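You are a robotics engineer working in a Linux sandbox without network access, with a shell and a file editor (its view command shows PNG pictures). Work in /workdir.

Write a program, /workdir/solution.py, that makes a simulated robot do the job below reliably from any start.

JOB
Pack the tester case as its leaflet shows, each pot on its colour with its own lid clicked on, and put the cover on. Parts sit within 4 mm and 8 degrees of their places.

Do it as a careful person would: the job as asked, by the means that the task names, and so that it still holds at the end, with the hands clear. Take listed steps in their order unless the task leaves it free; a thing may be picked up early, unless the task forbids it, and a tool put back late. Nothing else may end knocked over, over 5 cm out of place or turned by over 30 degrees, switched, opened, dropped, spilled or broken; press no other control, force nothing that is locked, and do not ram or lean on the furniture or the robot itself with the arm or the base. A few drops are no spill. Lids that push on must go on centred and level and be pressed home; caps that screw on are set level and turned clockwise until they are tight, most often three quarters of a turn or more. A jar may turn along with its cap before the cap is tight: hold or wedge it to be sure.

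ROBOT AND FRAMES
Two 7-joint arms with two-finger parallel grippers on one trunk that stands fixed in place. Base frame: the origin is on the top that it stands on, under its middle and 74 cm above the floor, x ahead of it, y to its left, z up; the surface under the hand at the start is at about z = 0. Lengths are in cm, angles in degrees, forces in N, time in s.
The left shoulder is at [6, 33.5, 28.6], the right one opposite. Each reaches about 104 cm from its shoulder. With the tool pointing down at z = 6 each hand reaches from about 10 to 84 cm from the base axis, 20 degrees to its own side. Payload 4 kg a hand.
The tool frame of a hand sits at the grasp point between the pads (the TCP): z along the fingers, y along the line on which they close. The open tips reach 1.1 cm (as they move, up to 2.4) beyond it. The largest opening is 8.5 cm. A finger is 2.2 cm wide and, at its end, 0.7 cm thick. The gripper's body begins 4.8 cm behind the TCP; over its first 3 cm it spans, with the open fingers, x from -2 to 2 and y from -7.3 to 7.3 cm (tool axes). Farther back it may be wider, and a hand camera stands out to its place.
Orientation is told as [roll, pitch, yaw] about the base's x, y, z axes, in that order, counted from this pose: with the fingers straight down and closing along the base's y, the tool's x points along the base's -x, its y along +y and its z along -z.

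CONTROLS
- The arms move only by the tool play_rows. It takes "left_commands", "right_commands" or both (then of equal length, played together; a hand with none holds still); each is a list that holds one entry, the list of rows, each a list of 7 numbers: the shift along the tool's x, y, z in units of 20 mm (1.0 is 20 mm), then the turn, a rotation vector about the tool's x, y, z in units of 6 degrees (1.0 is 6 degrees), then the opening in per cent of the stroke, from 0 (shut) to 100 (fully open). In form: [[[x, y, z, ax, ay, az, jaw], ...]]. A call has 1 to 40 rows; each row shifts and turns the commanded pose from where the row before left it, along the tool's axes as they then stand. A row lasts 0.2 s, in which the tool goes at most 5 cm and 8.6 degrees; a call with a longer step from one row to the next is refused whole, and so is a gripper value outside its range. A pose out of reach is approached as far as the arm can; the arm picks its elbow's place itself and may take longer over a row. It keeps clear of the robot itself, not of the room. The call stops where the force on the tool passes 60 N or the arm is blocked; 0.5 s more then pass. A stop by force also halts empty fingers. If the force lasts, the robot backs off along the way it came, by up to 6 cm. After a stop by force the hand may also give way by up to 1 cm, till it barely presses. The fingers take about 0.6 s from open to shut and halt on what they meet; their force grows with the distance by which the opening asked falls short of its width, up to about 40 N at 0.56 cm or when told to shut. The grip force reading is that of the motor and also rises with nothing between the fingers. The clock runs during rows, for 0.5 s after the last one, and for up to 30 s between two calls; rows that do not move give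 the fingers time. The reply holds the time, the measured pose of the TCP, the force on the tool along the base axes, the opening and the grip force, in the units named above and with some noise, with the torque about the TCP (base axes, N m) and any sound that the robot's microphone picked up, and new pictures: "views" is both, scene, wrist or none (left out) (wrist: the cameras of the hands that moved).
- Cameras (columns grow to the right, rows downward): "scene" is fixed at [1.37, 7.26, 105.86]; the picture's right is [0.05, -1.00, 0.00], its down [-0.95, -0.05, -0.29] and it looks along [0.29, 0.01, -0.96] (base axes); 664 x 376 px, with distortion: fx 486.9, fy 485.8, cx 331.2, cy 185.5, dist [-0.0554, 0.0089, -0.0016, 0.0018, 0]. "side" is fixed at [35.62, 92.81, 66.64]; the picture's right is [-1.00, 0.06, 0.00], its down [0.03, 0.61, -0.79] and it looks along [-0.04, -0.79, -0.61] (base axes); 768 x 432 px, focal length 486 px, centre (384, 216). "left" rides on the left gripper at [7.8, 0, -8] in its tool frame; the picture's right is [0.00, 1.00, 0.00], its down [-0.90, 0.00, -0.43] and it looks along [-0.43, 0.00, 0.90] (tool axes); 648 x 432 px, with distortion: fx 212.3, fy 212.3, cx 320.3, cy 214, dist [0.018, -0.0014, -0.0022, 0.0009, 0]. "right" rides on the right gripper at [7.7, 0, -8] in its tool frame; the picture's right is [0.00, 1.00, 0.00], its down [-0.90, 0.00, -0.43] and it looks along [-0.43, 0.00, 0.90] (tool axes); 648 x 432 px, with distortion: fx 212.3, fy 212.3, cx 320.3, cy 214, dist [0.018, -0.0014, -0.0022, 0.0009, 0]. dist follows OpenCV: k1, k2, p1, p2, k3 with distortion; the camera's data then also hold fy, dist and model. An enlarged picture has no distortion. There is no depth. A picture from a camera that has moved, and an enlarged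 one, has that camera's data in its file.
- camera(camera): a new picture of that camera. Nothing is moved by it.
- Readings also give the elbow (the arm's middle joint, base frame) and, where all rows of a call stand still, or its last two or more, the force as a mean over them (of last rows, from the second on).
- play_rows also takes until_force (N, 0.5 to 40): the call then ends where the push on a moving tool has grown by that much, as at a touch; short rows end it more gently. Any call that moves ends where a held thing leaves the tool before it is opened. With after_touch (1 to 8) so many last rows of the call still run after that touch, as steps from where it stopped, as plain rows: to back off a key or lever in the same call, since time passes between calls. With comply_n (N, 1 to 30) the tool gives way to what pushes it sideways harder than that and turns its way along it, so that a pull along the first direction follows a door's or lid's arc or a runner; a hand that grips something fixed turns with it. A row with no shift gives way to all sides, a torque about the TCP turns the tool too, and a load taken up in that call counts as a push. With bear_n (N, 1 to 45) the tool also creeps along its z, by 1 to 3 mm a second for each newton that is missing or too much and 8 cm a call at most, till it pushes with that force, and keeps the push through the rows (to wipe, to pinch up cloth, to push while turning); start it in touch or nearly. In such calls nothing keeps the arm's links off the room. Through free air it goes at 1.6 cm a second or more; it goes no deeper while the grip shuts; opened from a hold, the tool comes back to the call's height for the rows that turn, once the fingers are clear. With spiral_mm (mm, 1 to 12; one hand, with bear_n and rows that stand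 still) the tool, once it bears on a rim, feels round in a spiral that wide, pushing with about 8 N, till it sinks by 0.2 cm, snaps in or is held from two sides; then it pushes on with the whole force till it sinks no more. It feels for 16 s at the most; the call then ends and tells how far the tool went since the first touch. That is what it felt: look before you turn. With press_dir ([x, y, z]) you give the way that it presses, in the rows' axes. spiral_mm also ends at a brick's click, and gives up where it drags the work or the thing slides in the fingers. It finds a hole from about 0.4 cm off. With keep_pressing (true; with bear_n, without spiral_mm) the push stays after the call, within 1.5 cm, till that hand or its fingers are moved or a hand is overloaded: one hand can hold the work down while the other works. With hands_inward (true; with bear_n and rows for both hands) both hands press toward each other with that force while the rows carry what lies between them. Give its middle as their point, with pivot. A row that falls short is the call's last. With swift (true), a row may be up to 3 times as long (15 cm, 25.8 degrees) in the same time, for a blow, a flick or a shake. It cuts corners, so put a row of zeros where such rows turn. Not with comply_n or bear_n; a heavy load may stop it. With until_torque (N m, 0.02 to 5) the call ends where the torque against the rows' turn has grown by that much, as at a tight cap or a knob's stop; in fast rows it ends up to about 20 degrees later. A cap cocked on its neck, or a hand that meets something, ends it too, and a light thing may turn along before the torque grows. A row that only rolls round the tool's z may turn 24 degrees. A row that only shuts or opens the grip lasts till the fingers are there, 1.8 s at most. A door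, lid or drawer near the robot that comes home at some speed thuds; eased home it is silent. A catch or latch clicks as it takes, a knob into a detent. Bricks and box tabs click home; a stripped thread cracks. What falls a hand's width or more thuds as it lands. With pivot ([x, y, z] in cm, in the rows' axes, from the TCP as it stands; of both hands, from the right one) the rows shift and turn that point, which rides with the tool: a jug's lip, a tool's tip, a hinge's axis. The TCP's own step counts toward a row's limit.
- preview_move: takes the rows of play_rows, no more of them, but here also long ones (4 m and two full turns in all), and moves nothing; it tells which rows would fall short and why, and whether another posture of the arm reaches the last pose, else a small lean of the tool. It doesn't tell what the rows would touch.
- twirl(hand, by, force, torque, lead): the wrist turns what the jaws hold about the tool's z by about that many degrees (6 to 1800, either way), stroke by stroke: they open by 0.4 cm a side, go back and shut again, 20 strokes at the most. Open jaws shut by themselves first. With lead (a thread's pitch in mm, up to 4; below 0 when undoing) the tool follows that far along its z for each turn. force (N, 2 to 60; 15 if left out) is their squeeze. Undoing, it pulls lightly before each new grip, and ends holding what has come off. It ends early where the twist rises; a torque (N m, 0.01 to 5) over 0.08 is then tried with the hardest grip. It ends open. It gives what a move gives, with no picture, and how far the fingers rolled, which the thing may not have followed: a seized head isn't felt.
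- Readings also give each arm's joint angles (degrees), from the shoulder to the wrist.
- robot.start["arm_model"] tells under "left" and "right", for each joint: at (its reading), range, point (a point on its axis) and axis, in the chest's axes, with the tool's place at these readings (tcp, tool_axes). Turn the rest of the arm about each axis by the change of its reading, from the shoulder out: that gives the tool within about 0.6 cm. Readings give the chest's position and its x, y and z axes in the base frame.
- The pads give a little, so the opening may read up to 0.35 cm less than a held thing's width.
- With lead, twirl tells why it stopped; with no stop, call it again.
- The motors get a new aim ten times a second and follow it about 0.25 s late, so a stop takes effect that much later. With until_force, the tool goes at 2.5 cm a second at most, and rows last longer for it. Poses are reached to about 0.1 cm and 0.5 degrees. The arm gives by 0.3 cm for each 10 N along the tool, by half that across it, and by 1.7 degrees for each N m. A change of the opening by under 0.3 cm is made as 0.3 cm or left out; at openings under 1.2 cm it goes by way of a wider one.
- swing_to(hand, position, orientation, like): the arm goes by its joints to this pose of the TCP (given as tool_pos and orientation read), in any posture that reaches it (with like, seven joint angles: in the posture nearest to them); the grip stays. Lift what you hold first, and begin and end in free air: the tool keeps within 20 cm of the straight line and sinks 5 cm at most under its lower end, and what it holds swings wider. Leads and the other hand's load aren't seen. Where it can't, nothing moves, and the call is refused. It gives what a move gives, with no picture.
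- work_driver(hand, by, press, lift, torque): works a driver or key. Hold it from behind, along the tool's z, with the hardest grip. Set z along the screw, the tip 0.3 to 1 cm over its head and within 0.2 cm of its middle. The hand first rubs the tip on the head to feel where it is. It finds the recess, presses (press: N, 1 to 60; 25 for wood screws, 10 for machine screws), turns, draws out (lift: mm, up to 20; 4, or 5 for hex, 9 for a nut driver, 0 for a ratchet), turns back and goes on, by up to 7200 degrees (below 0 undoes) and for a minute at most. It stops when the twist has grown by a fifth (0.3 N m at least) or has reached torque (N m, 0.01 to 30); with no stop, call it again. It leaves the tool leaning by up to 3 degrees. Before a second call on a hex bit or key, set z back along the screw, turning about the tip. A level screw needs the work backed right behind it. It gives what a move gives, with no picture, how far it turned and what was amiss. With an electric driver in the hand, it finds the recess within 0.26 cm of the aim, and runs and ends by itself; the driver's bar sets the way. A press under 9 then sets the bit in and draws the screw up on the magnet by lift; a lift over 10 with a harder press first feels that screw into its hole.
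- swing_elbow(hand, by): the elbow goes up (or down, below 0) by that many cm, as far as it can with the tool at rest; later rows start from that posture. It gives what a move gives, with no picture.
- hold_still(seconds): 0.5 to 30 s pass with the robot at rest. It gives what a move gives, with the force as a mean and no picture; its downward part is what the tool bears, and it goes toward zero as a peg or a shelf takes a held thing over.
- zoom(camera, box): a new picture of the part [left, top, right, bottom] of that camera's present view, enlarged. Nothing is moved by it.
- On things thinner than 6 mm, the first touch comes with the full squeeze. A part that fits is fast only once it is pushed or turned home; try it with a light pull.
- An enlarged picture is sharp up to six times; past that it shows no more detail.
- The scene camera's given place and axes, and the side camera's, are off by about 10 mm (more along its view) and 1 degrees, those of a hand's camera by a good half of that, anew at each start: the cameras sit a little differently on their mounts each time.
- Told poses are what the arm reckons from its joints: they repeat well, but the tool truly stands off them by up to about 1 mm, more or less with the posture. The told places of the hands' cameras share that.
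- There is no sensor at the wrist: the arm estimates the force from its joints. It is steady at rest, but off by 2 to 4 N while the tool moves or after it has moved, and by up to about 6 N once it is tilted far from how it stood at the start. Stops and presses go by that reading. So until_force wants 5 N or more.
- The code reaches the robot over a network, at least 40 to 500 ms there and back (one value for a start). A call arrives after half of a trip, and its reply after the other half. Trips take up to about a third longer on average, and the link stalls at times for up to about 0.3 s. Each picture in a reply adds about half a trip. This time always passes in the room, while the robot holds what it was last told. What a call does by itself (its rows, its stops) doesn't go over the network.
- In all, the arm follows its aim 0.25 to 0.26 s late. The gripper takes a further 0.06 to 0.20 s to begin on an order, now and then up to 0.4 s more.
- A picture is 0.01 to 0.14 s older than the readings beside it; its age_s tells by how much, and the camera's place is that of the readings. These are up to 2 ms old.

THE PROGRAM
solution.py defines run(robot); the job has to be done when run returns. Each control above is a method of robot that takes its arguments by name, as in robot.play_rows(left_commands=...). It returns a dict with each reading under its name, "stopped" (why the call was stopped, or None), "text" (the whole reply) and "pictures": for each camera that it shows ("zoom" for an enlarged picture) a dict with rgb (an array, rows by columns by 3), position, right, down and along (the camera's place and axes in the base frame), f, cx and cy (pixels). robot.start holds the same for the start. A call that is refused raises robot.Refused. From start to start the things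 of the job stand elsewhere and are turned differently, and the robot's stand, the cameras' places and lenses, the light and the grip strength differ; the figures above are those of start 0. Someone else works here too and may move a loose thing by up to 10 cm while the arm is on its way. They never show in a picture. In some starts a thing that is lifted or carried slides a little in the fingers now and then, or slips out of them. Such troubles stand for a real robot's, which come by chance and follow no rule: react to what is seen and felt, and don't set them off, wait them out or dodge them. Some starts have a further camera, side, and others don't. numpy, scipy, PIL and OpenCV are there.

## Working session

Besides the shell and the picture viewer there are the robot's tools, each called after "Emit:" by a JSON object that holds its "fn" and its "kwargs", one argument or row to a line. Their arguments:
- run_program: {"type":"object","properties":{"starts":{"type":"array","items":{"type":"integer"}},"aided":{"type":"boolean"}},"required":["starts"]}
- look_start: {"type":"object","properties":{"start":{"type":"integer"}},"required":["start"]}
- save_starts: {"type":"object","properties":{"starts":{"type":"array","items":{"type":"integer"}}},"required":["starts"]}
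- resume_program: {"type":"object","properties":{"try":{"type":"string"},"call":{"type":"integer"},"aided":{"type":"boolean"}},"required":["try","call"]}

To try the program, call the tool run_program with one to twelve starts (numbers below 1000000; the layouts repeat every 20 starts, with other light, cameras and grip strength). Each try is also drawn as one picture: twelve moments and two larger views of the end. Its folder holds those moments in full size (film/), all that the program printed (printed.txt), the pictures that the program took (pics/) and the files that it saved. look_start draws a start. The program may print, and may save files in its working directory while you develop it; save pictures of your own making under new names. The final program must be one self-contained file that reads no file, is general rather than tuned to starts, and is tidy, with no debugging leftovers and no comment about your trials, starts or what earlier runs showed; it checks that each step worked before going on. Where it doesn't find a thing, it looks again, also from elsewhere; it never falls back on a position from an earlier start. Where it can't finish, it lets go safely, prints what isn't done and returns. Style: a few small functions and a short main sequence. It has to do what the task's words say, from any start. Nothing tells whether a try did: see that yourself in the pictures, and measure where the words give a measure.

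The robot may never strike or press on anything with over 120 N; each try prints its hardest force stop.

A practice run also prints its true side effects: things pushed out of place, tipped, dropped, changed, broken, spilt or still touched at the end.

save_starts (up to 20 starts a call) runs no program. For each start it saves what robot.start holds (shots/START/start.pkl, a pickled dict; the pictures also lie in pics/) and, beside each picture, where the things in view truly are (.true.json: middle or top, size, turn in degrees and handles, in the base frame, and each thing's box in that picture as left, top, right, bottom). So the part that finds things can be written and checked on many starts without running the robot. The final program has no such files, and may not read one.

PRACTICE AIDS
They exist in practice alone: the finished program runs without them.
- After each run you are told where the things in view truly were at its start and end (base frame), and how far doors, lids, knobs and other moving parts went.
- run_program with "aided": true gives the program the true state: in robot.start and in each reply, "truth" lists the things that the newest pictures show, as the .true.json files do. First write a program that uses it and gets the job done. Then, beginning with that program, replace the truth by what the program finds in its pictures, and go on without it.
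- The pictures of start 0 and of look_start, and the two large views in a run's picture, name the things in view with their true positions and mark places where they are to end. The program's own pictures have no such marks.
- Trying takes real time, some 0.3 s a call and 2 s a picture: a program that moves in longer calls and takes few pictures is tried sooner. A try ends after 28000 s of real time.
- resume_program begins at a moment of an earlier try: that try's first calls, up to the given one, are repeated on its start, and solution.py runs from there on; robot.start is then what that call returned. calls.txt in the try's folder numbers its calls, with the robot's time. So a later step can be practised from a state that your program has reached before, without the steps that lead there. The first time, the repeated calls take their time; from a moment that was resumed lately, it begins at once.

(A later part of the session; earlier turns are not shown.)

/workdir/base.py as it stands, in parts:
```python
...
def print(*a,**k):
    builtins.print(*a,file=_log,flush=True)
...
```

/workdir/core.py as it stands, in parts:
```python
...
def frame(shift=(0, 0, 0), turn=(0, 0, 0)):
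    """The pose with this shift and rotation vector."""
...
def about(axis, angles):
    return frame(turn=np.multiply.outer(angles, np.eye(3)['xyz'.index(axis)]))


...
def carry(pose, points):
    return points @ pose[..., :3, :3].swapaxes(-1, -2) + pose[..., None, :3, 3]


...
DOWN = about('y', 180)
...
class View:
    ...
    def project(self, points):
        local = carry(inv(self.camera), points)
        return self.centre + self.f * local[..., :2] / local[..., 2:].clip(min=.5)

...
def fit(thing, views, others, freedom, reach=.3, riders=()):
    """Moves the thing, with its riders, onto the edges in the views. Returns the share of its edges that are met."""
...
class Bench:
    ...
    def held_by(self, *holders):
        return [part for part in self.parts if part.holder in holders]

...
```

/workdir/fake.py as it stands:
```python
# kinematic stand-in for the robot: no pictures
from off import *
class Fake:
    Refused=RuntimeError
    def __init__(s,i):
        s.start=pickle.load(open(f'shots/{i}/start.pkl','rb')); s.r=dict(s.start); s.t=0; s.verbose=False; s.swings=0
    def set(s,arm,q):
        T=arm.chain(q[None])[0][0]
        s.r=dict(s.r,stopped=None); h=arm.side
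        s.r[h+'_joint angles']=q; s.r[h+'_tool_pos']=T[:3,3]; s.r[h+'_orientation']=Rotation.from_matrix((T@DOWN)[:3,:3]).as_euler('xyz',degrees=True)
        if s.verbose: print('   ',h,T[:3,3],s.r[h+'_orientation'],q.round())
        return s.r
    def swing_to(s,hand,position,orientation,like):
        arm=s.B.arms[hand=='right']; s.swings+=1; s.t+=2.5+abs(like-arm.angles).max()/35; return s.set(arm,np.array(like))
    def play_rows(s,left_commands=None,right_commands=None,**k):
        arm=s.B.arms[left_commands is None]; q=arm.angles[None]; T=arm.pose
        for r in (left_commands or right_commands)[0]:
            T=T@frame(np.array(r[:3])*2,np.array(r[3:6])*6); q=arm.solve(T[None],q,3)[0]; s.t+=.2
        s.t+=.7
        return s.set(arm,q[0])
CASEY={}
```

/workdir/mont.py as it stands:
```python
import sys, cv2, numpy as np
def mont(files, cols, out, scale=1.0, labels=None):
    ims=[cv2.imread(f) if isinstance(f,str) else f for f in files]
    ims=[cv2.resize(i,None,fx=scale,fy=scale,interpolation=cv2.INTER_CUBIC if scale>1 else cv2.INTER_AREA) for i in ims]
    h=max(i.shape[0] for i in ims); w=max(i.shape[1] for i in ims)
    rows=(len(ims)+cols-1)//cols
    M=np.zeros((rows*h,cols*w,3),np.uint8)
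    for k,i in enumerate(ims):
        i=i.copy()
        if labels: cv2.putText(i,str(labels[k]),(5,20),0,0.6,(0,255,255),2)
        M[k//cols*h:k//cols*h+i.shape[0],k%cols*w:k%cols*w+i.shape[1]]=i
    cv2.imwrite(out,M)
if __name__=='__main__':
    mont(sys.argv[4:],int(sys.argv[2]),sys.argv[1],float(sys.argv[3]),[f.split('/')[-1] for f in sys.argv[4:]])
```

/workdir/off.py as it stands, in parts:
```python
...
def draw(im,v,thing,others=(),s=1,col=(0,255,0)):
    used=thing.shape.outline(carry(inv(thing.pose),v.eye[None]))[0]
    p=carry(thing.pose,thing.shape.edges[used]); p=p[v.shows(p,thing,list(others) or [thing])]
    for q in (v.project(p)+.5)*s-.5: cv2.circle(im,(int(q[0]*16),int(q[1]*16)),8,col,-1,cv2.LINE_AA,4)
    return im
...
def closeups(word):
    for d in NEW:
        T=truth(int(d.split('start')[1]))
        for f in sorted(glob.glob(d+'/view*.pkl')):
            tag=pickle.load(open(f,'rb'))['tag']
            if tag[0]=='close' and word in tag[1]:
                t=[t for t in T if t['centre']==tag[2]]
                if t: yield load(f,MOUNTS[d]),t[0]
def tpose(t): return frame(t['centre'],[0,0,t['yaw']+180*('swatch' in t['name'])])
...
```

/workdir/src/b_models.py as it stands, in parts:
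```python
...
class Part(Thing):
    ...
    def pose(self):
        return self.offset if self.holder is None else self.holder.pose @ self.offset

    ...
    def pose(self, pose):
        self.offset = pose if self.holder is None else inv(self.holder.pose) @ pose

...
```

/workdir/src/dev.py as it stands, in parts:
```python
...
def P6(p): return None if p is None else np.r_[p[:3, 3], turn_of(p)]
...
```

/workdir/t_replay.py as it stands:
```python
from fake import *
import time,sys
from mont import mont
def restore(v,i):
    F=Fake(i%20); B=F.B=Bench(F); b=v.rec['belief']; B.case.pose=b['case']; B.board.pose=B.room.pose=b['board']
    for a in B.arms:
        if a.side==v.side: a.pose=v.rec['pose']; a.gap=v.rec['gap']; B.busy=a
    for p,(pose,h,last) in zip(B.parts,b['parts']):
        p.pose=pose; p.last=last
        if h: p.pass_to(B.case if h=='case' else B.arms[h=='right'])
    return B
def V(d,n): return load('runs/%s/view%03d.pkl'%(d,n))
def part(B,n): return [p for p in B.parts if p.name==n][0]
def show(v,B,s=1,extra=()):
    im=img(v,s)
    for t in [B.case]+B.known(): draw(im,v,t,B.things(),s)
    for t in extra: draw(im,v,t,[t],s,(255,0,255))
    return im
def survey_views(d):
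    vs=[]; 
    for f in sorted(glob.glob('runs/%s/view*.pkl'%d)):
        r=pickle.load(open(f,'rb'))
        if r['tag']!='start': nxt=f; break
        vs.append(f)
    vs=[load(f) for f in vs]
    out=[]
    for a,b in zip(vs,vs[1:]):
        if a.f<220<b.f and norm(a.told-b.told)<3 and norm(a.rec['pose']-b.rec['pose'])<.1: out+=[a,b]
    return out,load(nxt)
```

View /workdir/tmp/a.png

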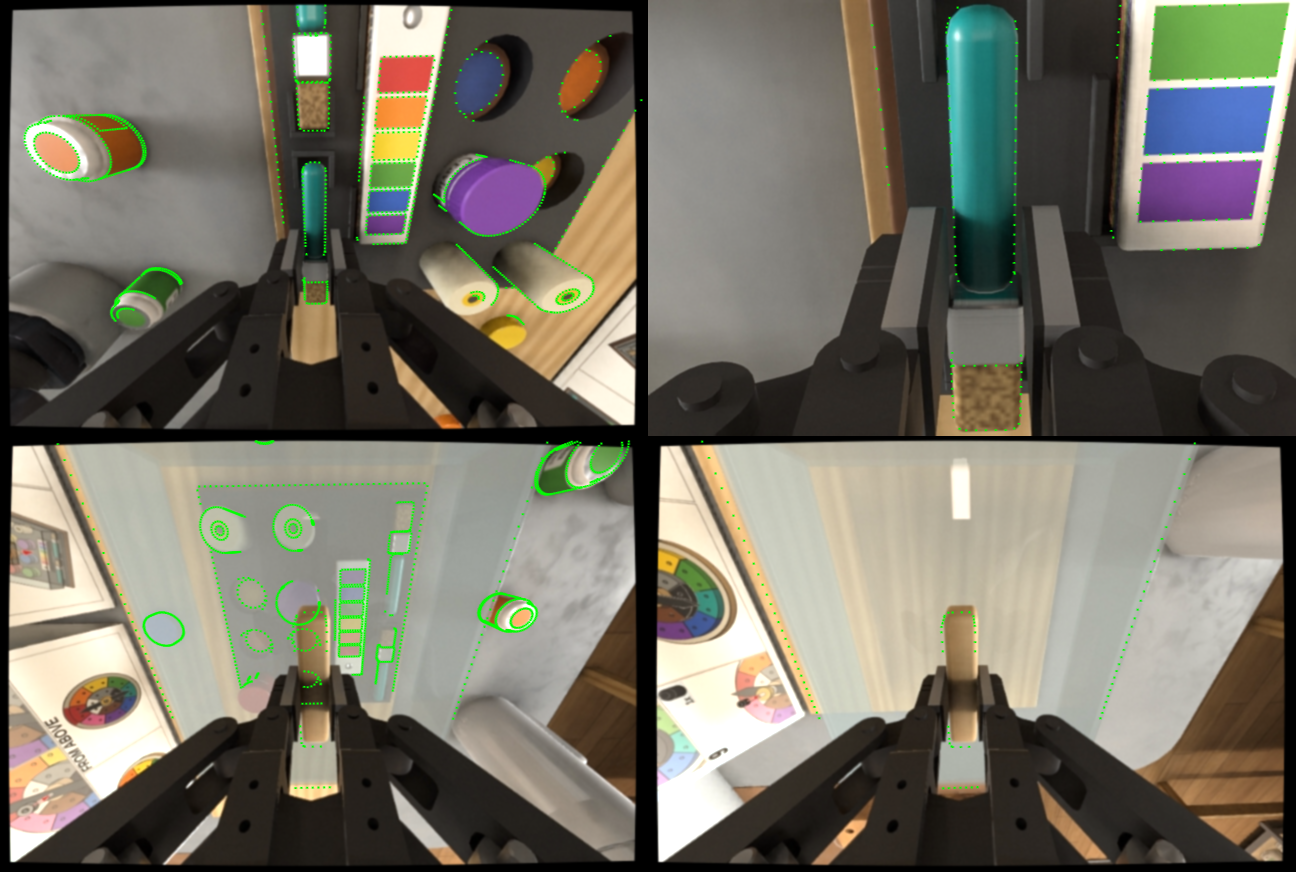

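```bash
cd /workdir && grep -h -B3 -A0 "proud" runs/012_start7/log.txt | grep -A2 "view.*brush f=[3-9]" | cut -c1-150| sed 's/  */ /g' | head -20; python - <<'E'
from t_replay import *
ims=[]
v=V('012_start0',68); B=restore(v,0); p=B.held_by(*B.arms)[0]
print(P6(p.offset))
p.offset=frame([.06,-.02,2.39])@DOWN@about('z',0 if p.offset[0,0]<0 else 180)
print(P6(p.offset))
im=img(v,2); draw(im,v,p,[p],2); ims.append(im[:,520:840])
for d,n in (('012_start0',65),):
    v=V(d,n); B=restore(v,0); p=B.parts[-2]; p.pose=p.last; fit(p,[v],[p],np.diag([.5,.5,.01,.01,.01,3])); c=v.project(p.pose[None,:3,3])[0]
    im=img(v,3.5); draw(im,v,p,[p],3.5); ims.append(cv2.getRectSubPix(im,(320,864),tuple(map(float,c*3.5))))
for v,t in list(closeups('brush'))[:3]:
    p=B.parts[-2]; p.pose=tpose(t); fit(p,[v],[p],np.diag([.5,.5,.01,.01,.01,3])); k=70/(v.f/norm(v.eye-t['centre']))
    im=img(v,k); draw(im,v,p,[p],k); a,b=v.project(carry(p.pose,np.array([[-1,0,0],[1,0,0.]]))); c=(a+b)/2*k
    M=cv2.getRotationMatrix2D(tuple(c),np.degrees(np.arctan2(*(b-a)[::-1]))-90,1); M[:,2]+=np.array([160,432])-c
    ims.append(cv2.warpAffine(im,M,(320,864)))
cv2.imwrite('tmp/a.png',np.hstack(ims))
E
```

```text
 view 63 brush f=766
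 [204] 420.5 play_ l n=10 {'until_force': 6} [24.01, 20.7, 6.64] [-0.2, -13.2, 89.6] F [0.3, -0.6, -0.6] gap 1.21 stopped in row 9 (left hand): the f
 proud 0.27 hold [ 0.43 0.1 2.38 178.63 -0.64 -19.5 ] [ 0.84 64.94 0.61] case [31.65 15.35 0.05 0. 0. -0.26] [ 0.81 33.43 1. ]
--
 view 65 brush f=762
 [209] 425.8 play_ l n=9 {'until_force': 6} [23.96, 20.85, 6.76] [-0.4, -10.3, 89.6] F [-0.1, -0.4, -0.4] gap 1.21 stopped in row 7 (left hand): the 
 proud 0.42 hold [ 0.48 0.1 2.33 178.97 -0.36 -16.25] [ 0.89 66.97 0.59] case [31.63 15.31 0.05 0. 0. -0.29] [ 0.81 33.18 1. ]
--
 view 67 brush f=738
 [214] 431.2 play_ l n=10 {'until_force': 6} [23.96, 21.14, 6.89] [-0.4, -8.3, 89.5] F [0.7, -1.0, 0.1] gap 1.21 stopped in row 8 (left hand): the fo
 proud 0.54 hold [ 0.38 0.07 2.36 179.24 -0.1 -12.96] [ 0.87 68.51 0.58] case [31.64 15.36 0.06 0. 0. -0.28] [ 0.82 35.85 1. ]
--
 view 69 brush f=726
 [219] 436.5 play_ l n=10 {'until_force': 6} [23.82, 21.04, 6.87] [-0.2, -7.0, 89.6] F [0.0, -0.8, 0.9] gap 1.21 stopped in row 7 (left hand): the fo
 proud 0.55 hold [ 0.38 0.11 2.36 179.41 -0.08 -10.82] [ 0.8 69.14 0.54] case [31.65 15.34 0.04 0. 0. -0.28] [ 0.8 37.98 1. ]
--
 view 72 brush f=712
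 [228] 450.5 play_ l n=9 {'until_force': 6} [41.36, 35.6, 4.04] [-0.1, -5.9, 89.5] F [0.2, 0.4, 0.6] gap 1.21 stopped in row 9 (left hand): the force
 proud 0.13 hold [ 0.38 0.06 2.41 179.47 -0.09 -9.47] [ 0.75 70.48 0.53] case [31.65 15.34 0.04 0. 0. -0.28] [ 0.8 37.98 1. ]
--
[   0.      0.03    2.26   -0.35 -179.36   -0.03]
[  0.06  -0.02   2.39   0.   180.     0.  ]Traceback (most recent call last):
  File "<stdin>", line 16, in <module>
    return _nx.concatenate(arrs, 1, dtype=dtype, casting=casting)
           ~~~~~~~~~~~~~~~^^^^^^^^^^^^^^^^^^^^^^^^^^^^^^^^^^^^^^^
ValueError: all the input array dimensions except for the concatenation axis must match exactly, but along dimension 0, the array at index 0 has size 872 and the array at index 1 has size 864
```

View /workdir/tmp/a.png

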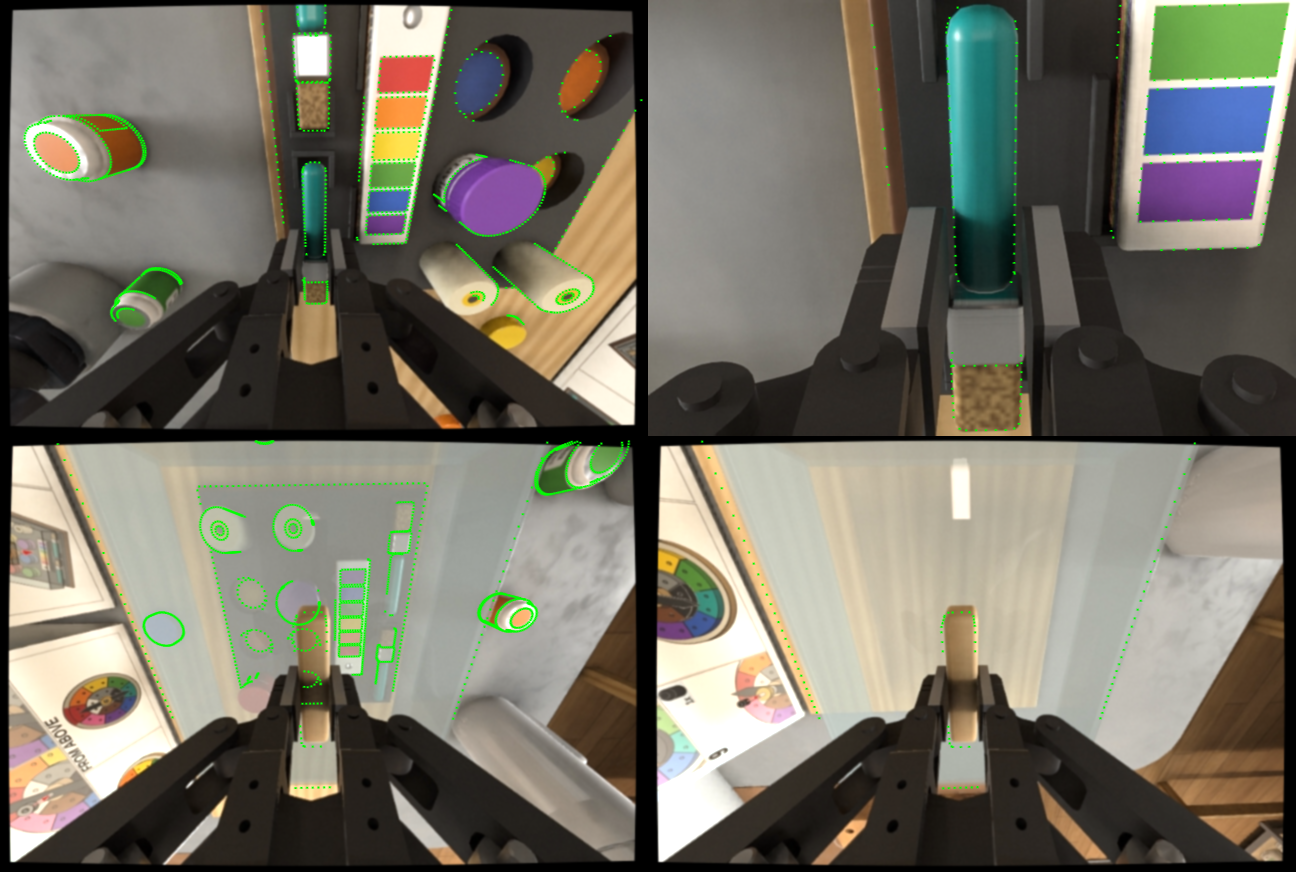

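```bash
cd /workdir && ls && wc -l src/*.py && cat src/a_geometry.py src/b_models.py
```

```text
__pycache__
base.py
build.sh
bundle.py
bundle2.py
col.py
core.py
fake.py
fitcase.py
geo.py
kin.py
mont.py
off.py
pics
prof.py
runs
shots
solution.py
src
start0
t_bias.py
t_case.py
t_crop.py
t_find.py
t_look.py
t_paint.py
t_plan.py
t_replay.py
t_route.py
tmp
truth.py
   83 src/a_geometry.py
  244 src/b_models.py
  146 src/c_vision.py
  124 src/d_arm.py
   53 src/dev.py
  187 src/e_bench.py
  151 src/f_finding.py
  243 src/g_handling.py
   46 src/x_collect.py
 1277 total
"""Packs the tester case in the order of its leaflet and puts the cover on.

Every thing is a small painted 3-D model that is fitted to the pictures of the hand cameras.
Lengths are in cm and angles in degrees; poses are 4 x 4 matrices, singly or in stacks.
"""
import copy
import functools
import itertools

import cv2
import numpy as np
from numpy.linalg import inv, norm
from scipy.optimize import least_squares
from scipy.spatial import ConvexHull
from scipy.spatial.transform import Rotation

RANDOM = np.random.default_rng(0)


class Trouble(Exception):
    """A step did not work."""


# ---------------------------------------------------------------- poses

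def frame(shift=(0, 0, 0), turn=(0, 0, 0)):
    """The pose with this shift and rotation vector."""
    shift, turn = np.broadcast_arrays(np.asarray(shift, float), np.radians(turn))
    pose = np.zeros(shift.shape[:-1] + (4, 4))
    pose[..., :3, :3] = Rotation.from_rotvec(turn.reshape(-1, 3)).as_matrix().reshape(turn.shape + (3,))
    pose[..., :3, 3], pose[..., 3, 3] = shift, 1
    return pose


def from_axes(axes, position):
    return np.vstack([np.column_stack([*axes, position]), [0, 0, 0, 1]])


def turn_of(pose):
    return np.degrees(Rotation.from_matrix(pose[..., :3, :3]).as_rotvec())


def about(axis, angles):
    return frame(turn=np.multiply.outer(angles, np.eye(3)['xyz'.index(axis)]))


def products(first, second):
    """Every pose of one stack times every pose of another."""
    return (first.reshape(-1, 1, 4, 4) @ second.reshape(1, -1, 4, 4)).reshape(-1, 4, 4)


def nudge(pose, change):
    """The pose shifted, and turned on the spot, in the axes of the base."""
    moved = frame(turn=change[..., 3:]) @ pose
    moved[..., :3, 3] = pose[..., :3, 3] + change[..., :3]
    return moved


def raised(pose, height):
    return frame([0, 0, height]) @ pose


def carry(pose, points):
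    return points @ pose[..., :3, :3].swapaxes(-1, -2) + pose[..., None, :3, 3]


def tilt(pose):
    return np.degrees(np.arccos(np.clip(pose[..., 2, 2], -1, 1)))


def apart(first, second):
    """The distance and the angle between two poses."""
    return norm((first - second)[..., :3, 3], axis=-1), norm(turn_of(inv(first) @ second), axis=-1)


def line(start, end, step=4.8, turn=8.3):
    """Poses after start that lead straight to end."""
    change = np.r_[end[:3, 3] - start[:3, 3], turn_of(end @ inv(start))]
    count = int(max(norm(change[:3]) / step, norm(change[3:]) / turn)) + 1
    return nudge(start, np.outer(np.arange(1, count + 1) / count, change))


DOWN = about('y', 180)


# ---------------------------------------------------------------- models

COLOURS = ('red', 'orange', 'yellow', 'green', 'blue', 'purple')
PAINTS = {  # ranges of hue, saturation and brightness after white balance
    'red': ((-14, 17), (.3, 2), (.1, 2)), 'orange': ((15, 35), (.57, 2), (.2, 2)),
    'yellow': ((36, 64), (.45, 2), (.2, 2)), 'green': ((62, 145), (.2, 2), (.1, 2)),
    'teal': ((135, 198), (.22, 2), (.1, 2)), 'blue': ((203, 250), (.15, 2), (.1, 2)),
    'purple': ((252, 335), (.15, 2), (.1, 2)), 'wood': ((24, 44), (.34, .66), (.25, 2)),
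    'cream': ((33, 66), (.14, .42), (.35, 2)), 'white': ((-200, 200), (-1, .4), (.3, 2)),
    'dark': ((-200, 200), (-1, 2), (-1, .55)), 'pale': ((-200, 200), (-1, .32), (-1, 2))}
COMMON = {'white': .25, 'pale': .25, 'cream': .5}  # paints that count for less where they are met
WOOD_RGB = np.array([185, 148, 100])
BOARD_TOP, FLOOR, FOAM_TOP = .9, 1.9, 3.3
WELLS = [(x, y) for x in (6.8, 1.4) for y in (8.2, 2.8, -2.6)]
ROLLER_WELLS = [(6.8, -8.3), (1.4, -8.3)]
SLOTS = [(-3.63, 0, 1.6, 6.1, 2.5), (-7.73, 5.5, .88, 4.85, 3), (-7.73, -5.5, .88, 4.85, 3)]


def box(x, y, z):
    return np.array(list(itertools.product(x, y, z)), float)


def cylinder(radius, z, at=(0, 0)):
    rim = complex(*at) + radius * np.exp(2j * np.pi * np.arange(16) / 16)
    return np.array([(p.real, p.imag, height) for p in rim for height in z])


def planes(corners):
    return np.unique(ConvexHull(corners).equations.round(4), axis=0)


def loft(profile, core=(0, 0), at=(0, 0)):
    """A skin round a core rectangle, from rows of radius, height and the paint that follows."""
    rim = np.exp(2j * np.pi * (np.arange(40) + .5) / 40)
    corner = np.sign(rim.real) * core[0] + 1j * np.sign(rim.imag) * core[1]
    rings = np.array([complex(*at) + radius * rim + corner * (radius > 0) for radius, *_ in profile])
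    heights = np.array([[row[1]] * len(rim) for row in profile])
    return np.stack([rings.real, rings.imag, heights], -1), [row[2] for row in profile[:-1]]


def block(half, z, radius, top, side, at=(0, 0)):
    """The skin of a box with rounded edges."""
    bend = [(max(radius * np.sin(a), .001), radius * (1 - np.cos(a))) for a in np.radians([0, 30, 60, 90])]
    profile = [(0, z[0], side)] + [(r, z[0] + dz, side) for r, dz in bend]
    profile += [(r, z[1] - dz, top) for r, dz in bend[::-1]] + [(0, z[1])]
    return loft(profile, np.subtract(half, radius), at)


def patch(half, z, paint, at=(0, 0)):
    """The skin of a flat painted rectangle."""
    return loft([(.02, z, 'margin'), (.01, z, paint), (0, z)], half, at)


class Shape:
    """Painted faces with sample dots, the edges between the faces, and convex solids."""

    def __init__(self, skins, solids, key=None, clear=False, bores=np.zeros((0, 3))):
        self.key, self.clear, self.bores = key, clear, bores
        self.corners, self.solids = np.vstack(solids), [planes(solid) for solid in solids]
        self.radius = norm(self.corners, axis=1).max()
        quads, paints, sides = [], [], []
        for rings, band_paints in skins:
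            ahead = np.roll(rings, -1, 1)
            number = len(paints) + np.arange(rings[1:, :, 0].size).reshape(len(rings) - 1, -1)
            quads.append(np.stack([rings[:-1], ahead[:-1], ahead[1:], rings[1:]], 2).reshape(-1, 4, 3))
            paints += [face for paint in band_paints for face in np.broadcast_to(paint, rings.shape[1])]
            sides += [(face, other, 1) for face, other in zip(number[1:].flat, number[:-1].flat)]
            sides += [(face, other, 3) for face, other in zip(number.flat, np.roll(number, 1, 1).flat)]
        quads, paints = np.concatenate(quads), np.array(paints)
        normals = np.cross(quads[:, 2] - quads[:, 0], quads[:, 3] - quads[:, 1]) / 2
        areas = norm(normals, axis=1) + 1e-12
        self.normals, self.middles = normals / areas[:, None], quads.mean(1)
        self.ranges = np.array([PAINTS.get(paint, np.zeros((3, 2))) for paint in paints], float)
        self.sample_edges(quads, paints, np.array(sides))
        self.sample_faces(quads, paints, areas)

    def sample_edges(self, quads, paints, sides):
        starts = quads[sides[:, 0], 0]
        runs = quads[sides[:, 0], sides[:, 2]] - starts
        ends = np.cumsum(norm(runs, axis=1))
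        marks = np.arange(0, ends[-1], .1 + self.radius / 40)
        edge = np.searchsorted(ends, marks, 'right')
        self.tangents = runs[edge] / norm(runs[edge], axis=1)[:, None]
        self.edges = starts[edge] + runs[edge] - self.tangents * (ends[edge] - marks)[:, None]
        self.between = sides[edge, :2]
        self.border = np.not_equal(*paints[self.between].T)

    def sample_faces(self, quads, paints, areas, count=160):
        kinds = np.unique(np.char.add(paints, np.where(abs(self.normals[:, 2]) > .9, ' end', '')), return_inverse=True)[1]
        share = areas / np.bincount(kinds, areas)[kinds] ** .5 * np.isin(paints, list(PAINTS))
        ends = np.cumsum(share + 1e-12)
        face = np.searchsorted(ends, (np.arange(count) + .5) / count * ends[-1])
        u, v = RANDOM.random((2, count, 1))
        a, b, c, d = quads[face].swapaxes(0, 1)
        self.dots = (1 - v) * (a + u * (b - a)) + v * (d + u * (c - d))
        self.dot_normals, self.dot_paints, self.dot_ranges = self.normals[face], paints[face], self.ranges[face]
        self.dot_worths = np.array([COMMON.get(paint, 1) for paint in self.dot_paints])

    def outline(self, eye):
        """Which edge samples show as a contour or a change of paint, and which of their two faces show."""
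        facing = (((eye - self.middles) * self.normals).sum(1) > 0)[self.between]
        return (facing.sum(1) == 1) | (facing.all(1) & self.border), facing


def case_shape():
    hull = [loft([(.01, z, 'shell'), (0, z)], half)[0][0] for half, z in
            (((10.15, 11.95), BOARD_TOP), ((10.15, 11.95), FLOOR), ((9.5, 11.3), FOAM_TOP), ((0, 0), FOAM_TOP))]
    skins = [(np.array(hull), ['shell'] * 3), loft([(.01, FOAM_TOP, 'dark'), (0, FOAM_TOP)], (9.4, 11.2))]
    bores = np.column_stack([WELLS + ROLLER_WELLS, [1.85] * 6 + [1.55] * 2])
    for (*at, radius), paint in zip(bores, COLOURS + ('base',) * 2):
        skins.append(loft([(radius + .1, FOAM_TOP, 'dark'), (radius, FOAM_TOP, 'dark'), (radius, FLOOR)], at=at))
        skins.append(loft([(1.6, FLOOR, 'base'), (1.5, FLOOR, paint), (0, FLOOR)], at=at))
    solids = [box((-10.15, 10.15), (-11.95, 11.95), (BOARD_TOP, FLOOR)), box((-9.5, 9.5), (-11.3, 11.3), (FLOOR, FOAM_TOP))]
    for (x, y, wide, long, gap), side in itertools.product(SLOTS, (1, -1)):
        solids.append(box((x - wide - .3, x + wide + .3), (y + side * gap, y + side * (long + .3)), (FOAM_TOP, 3.8)))
    return Shape(skins, solids, 'blue', bores=bores)


def pot_shape(colour):
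    label = [colour] * 27 + ['pale'] * 13
    profile = [(0, -2, 'white'), (1.65, -2, 'white'), (1.8, -1.85, 'white'), (1.8, -1.65, colour), (1.8, -1.3, label),
               (1.8, .62, colour), (1.8, .96, 'white'), (1.8, 1.2, 'white'), (1.6, 1.25, 'white'), (1.47, 2, 'white'), (1.05, 2, colour), (0, 2)]
    return Shape([loft(profile)], [cylinder(1.8, (-2, 1.2)), cylinder(1.55, (1.2, 2))], colour)


def lid_shape(colour):
    profile = [(0, -.6), (1.8, -.6), (1.9, -.5), (1.9, .5), (1.8, .6), (0, .6)]
    return Shape([loft([row + (colour,) for row in profile])], [cylinder(1.9, (-.6, .6))], colour)


def roller_shape():
    profile = [(0, -2.5, 'dark'), (.3, -2.5, 'yellow'), (.6, -2.5, 'cream'), (1.32, -2.5, 'cream'), (1.5, -2.3, 'cream'),
               (1.5, 2.3, 'cream'), (1.32, 2.5, 'cream'), (.6, 2.5, 'yellow'), (.3, 2.5, 'dark'), (0, 2.5)]
    return Shape([loft(profile)], [cylinder(1.5, (-2.5, 2.5))], 'cream')


def swatch_shape():
    skins = [block((6, 1.5), (-.7, .7), .14, 'card', 'card'), loft([(.01, .7, 'white'), (0, .7)], (1, 1.3), (4.8, 0))]
    skins += [patch((.65, 1.13), .71, colour, (2.94 - 1.5 * k, 0)) for k, colour in enumerate(COLOURS)]
    return Shape(skins, [box(np.linspace(-6, 6, 7), (-1.5, 1.5), (-.7, .7))], 'green')


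def brush_shape():
    pieces = [(-1.93, 2.83, .57, .58, .43, 'teal'), (1.8, .84, .79, .53, .12, 'pale'), (3.7, 1.05, .75, .45, .25, 'wood')]
    return Shape([block((long, wide), (-tall, tall), radius, paint, paint, (x, 0)) for x, long, wide, tall, radius, paint in pieces],
                 [box((x - long, x, x + long), (-wide, wide), (-tall, tall)) for x, long, wide, tall, *_ in pieces], 'teal')


def cover_shape():
    skins = [block((11.75, 9.95), (-4.1, 1.8), .01, 'glass', 'glass'), block((4, .79), (1.8, 4.15), .28, 'wood', 'wood'),
             loft([(5, 1.8, 'pale'), (2, 1.8)], (4, .8))]
    solids = [box(np.linspace(-11.75, 11.75, 9), np.linspace(-9.95, 9.95, 7), (-4.1, 1.8)), box((-4, 4), (-.8, .8), (1.8, 4.15))]
    return Shape(skins, solids, 'wood', clear=True)


def board_shape():
    skins = [block((16.5, 42.5), (0, BOARD_TOP), .01, 'top', 'shade'), loft([(4, 0, 'pale'), (.5, 0)], (16.5, 42.5)),
             loft([(3, BOARD_TOP, 'wood'), (.01, BOARD_TOP)], (13, 39))]
    return Shape(skins, [box((-16.5, 16.5), (-42.5, 42.5), (-1, BOARD_TOP))])


class Thing:
    """A shape and where it is believed to be."""

    def __init__(self, name, shape, pose=None):
        self.name, self.shape, self.pose = name, shape, pose

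    def corners(self):
        return carry(self.pose, self.shape.corners)

    def distance(self, points):
        """How far the points are from the thing; below 0 inside it."""
        local = carry(inv(self.pose), points)
        return np.min([(local @ solid[:, :3].T + solid[:, 3]).max(-1) for solid in self.shape.solids], 0)

    def hides(self, eye, points, margin):
        """Which points the thing, grown by a margin, hides from the eye."""
        local, hidden = carry(inv(self.pose), np.vstack([eye, points])), np.zeros(len(points), bool)
        if all(norm(np.cross(local[0], local[1:]), axis=1) > (self.shape.radius + 1) * norm(local[1:] - local[0], axis=1)):
            return hidden
        for solid in self.shape.solids:
            heights = local @ solid[:, :3].T + solid[:, 3] - margin
            fall = heights[0] - heights[1:] + 1e-9
            crossing = heights[0] / fall
            hidden |= np.where(fall > 0, crossing, 0).max(1) < np.where(fall < 0, crossing, 1).min(1).clip(max=1)
        eye, ends, bores = local[0], local[1:], self.shape.bores
        mouths = ends + (eye - ends) * ((FOAM_TOP - ends[:, 2:]) / (eye[2] - ends[:, 2:])).clip(min=0)
        return hidden & (norm(mouths[:, None, :2] - bores[:, :2], axis=-1) > bores[:, 2] - .05).all(1)


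class Part(Thing):
    """A thing to be packed. While a hand or the case holds it, its pose follows that holder."""

    def __init__(self, name, shape, seat, depth, rests, symmetries, width, grips):
        self.seat, self.depth, self.rests, self.symmetries = seat, depth, rests, symmetries
        self.width, self.grips, self.holder, self.last = width, grips, None, None
        super().__init__(name, shape)

    @property
    def pose(self):
        return self.offset if self.holder is None else self.holder.pose @ self.offset

    @pose.setter
    def pose(self, pose):
        self.offset = pose if self.holder is None else inv(self.holder.pose) @ pose

    def pass_to(self, holder):
        pose, self.holder = self.pose, holder
        self.pose = pose

    def forget(self):
        self.last, self.holder, self.offset = self.pose, None, None


def grips(width, depths, leans, along=(0,), turns=(0,)):
    """Tool poses that close along a part's y, lean about it, and reach down to these heights of the part."""
    poses = []
    for lowest, lean, x, turn in itertools.product(depths, leans, along, turns):
        sine = np.sin(np.radians(lean))
        corner = np.clip(1.2 * sine, -.7, .7)
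        on_pad = frame([corner, 0, -tip_reach(width)])
        poses.append(frame([x, 0, lowest + 1.1 * abs(sine) - corner * sine]) @ about('z', turn) @ about('y', lean) @ DOWN @ on_pad)
    return np.array(poses)


def leaflet():
    """The parts in the order of the leaflet."""
    spin, flat, flip = about('z', np.arange(0, 360, 15)), about('y', [0]), about('x', [0, 180])
    steep, slight = (0, -15, 15, -30, 30, -45, 45, -60, 60), (0, -12, 12, -25, 25)
    parts = [Part(f'{colour} pot', pot_shape(colour), frame([*well, 3.9]), 1.4, about('y', [0, 90, 180]), spin, 3.6,
                  grips(3.6, (-.2,), steep)) for colour, well in zip(COLOURS, WELLS)]
    parts += [Part(f'{colour} lid', lid_shape(colour), frame([*well, 5.7]), .8, flat, spin, 3.8,
                   grips(3.8, (-.35, -.1), slight)) for colour, well in zip(COLOURS, WELLS)]
    roller, brush = roller_shape(), brush_shape()
    parts += [Part('roller', roller, frame([*well, 4.4]), 1.4, about('y', [0, 90]), products(spin, flip), 3,
                   grips(3, (-.1,), steep)) for well in ROLLER_WELLS]
    parts += [Part('swatch book', swatch_shape(), frame([*SLOTS[0][:2], 4], [0, 0, 90]), .5, flat, flat, 3,
                   grips(3, (-.35, 0), slight, (0, -1, 1), (0, 180)))]
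    parts += [Part('brush', brush, frame([*slot[:2], 3.9], [0, 0, -90]), .5, flat, flip, 1.55,
                   grips(1.55, (-.3, 0), slight, (0, -1.3, 1.3), (0, 180))) for slot in SLOTS[1:]]
    return parts + [Part('cover', cover_shape(), frame([0, 0, 6], [0, 0, 90]), 1.4, flat, about('z', [0, 180]), 1.6,
                         grips(1.6, (2.3,), slight))]
```

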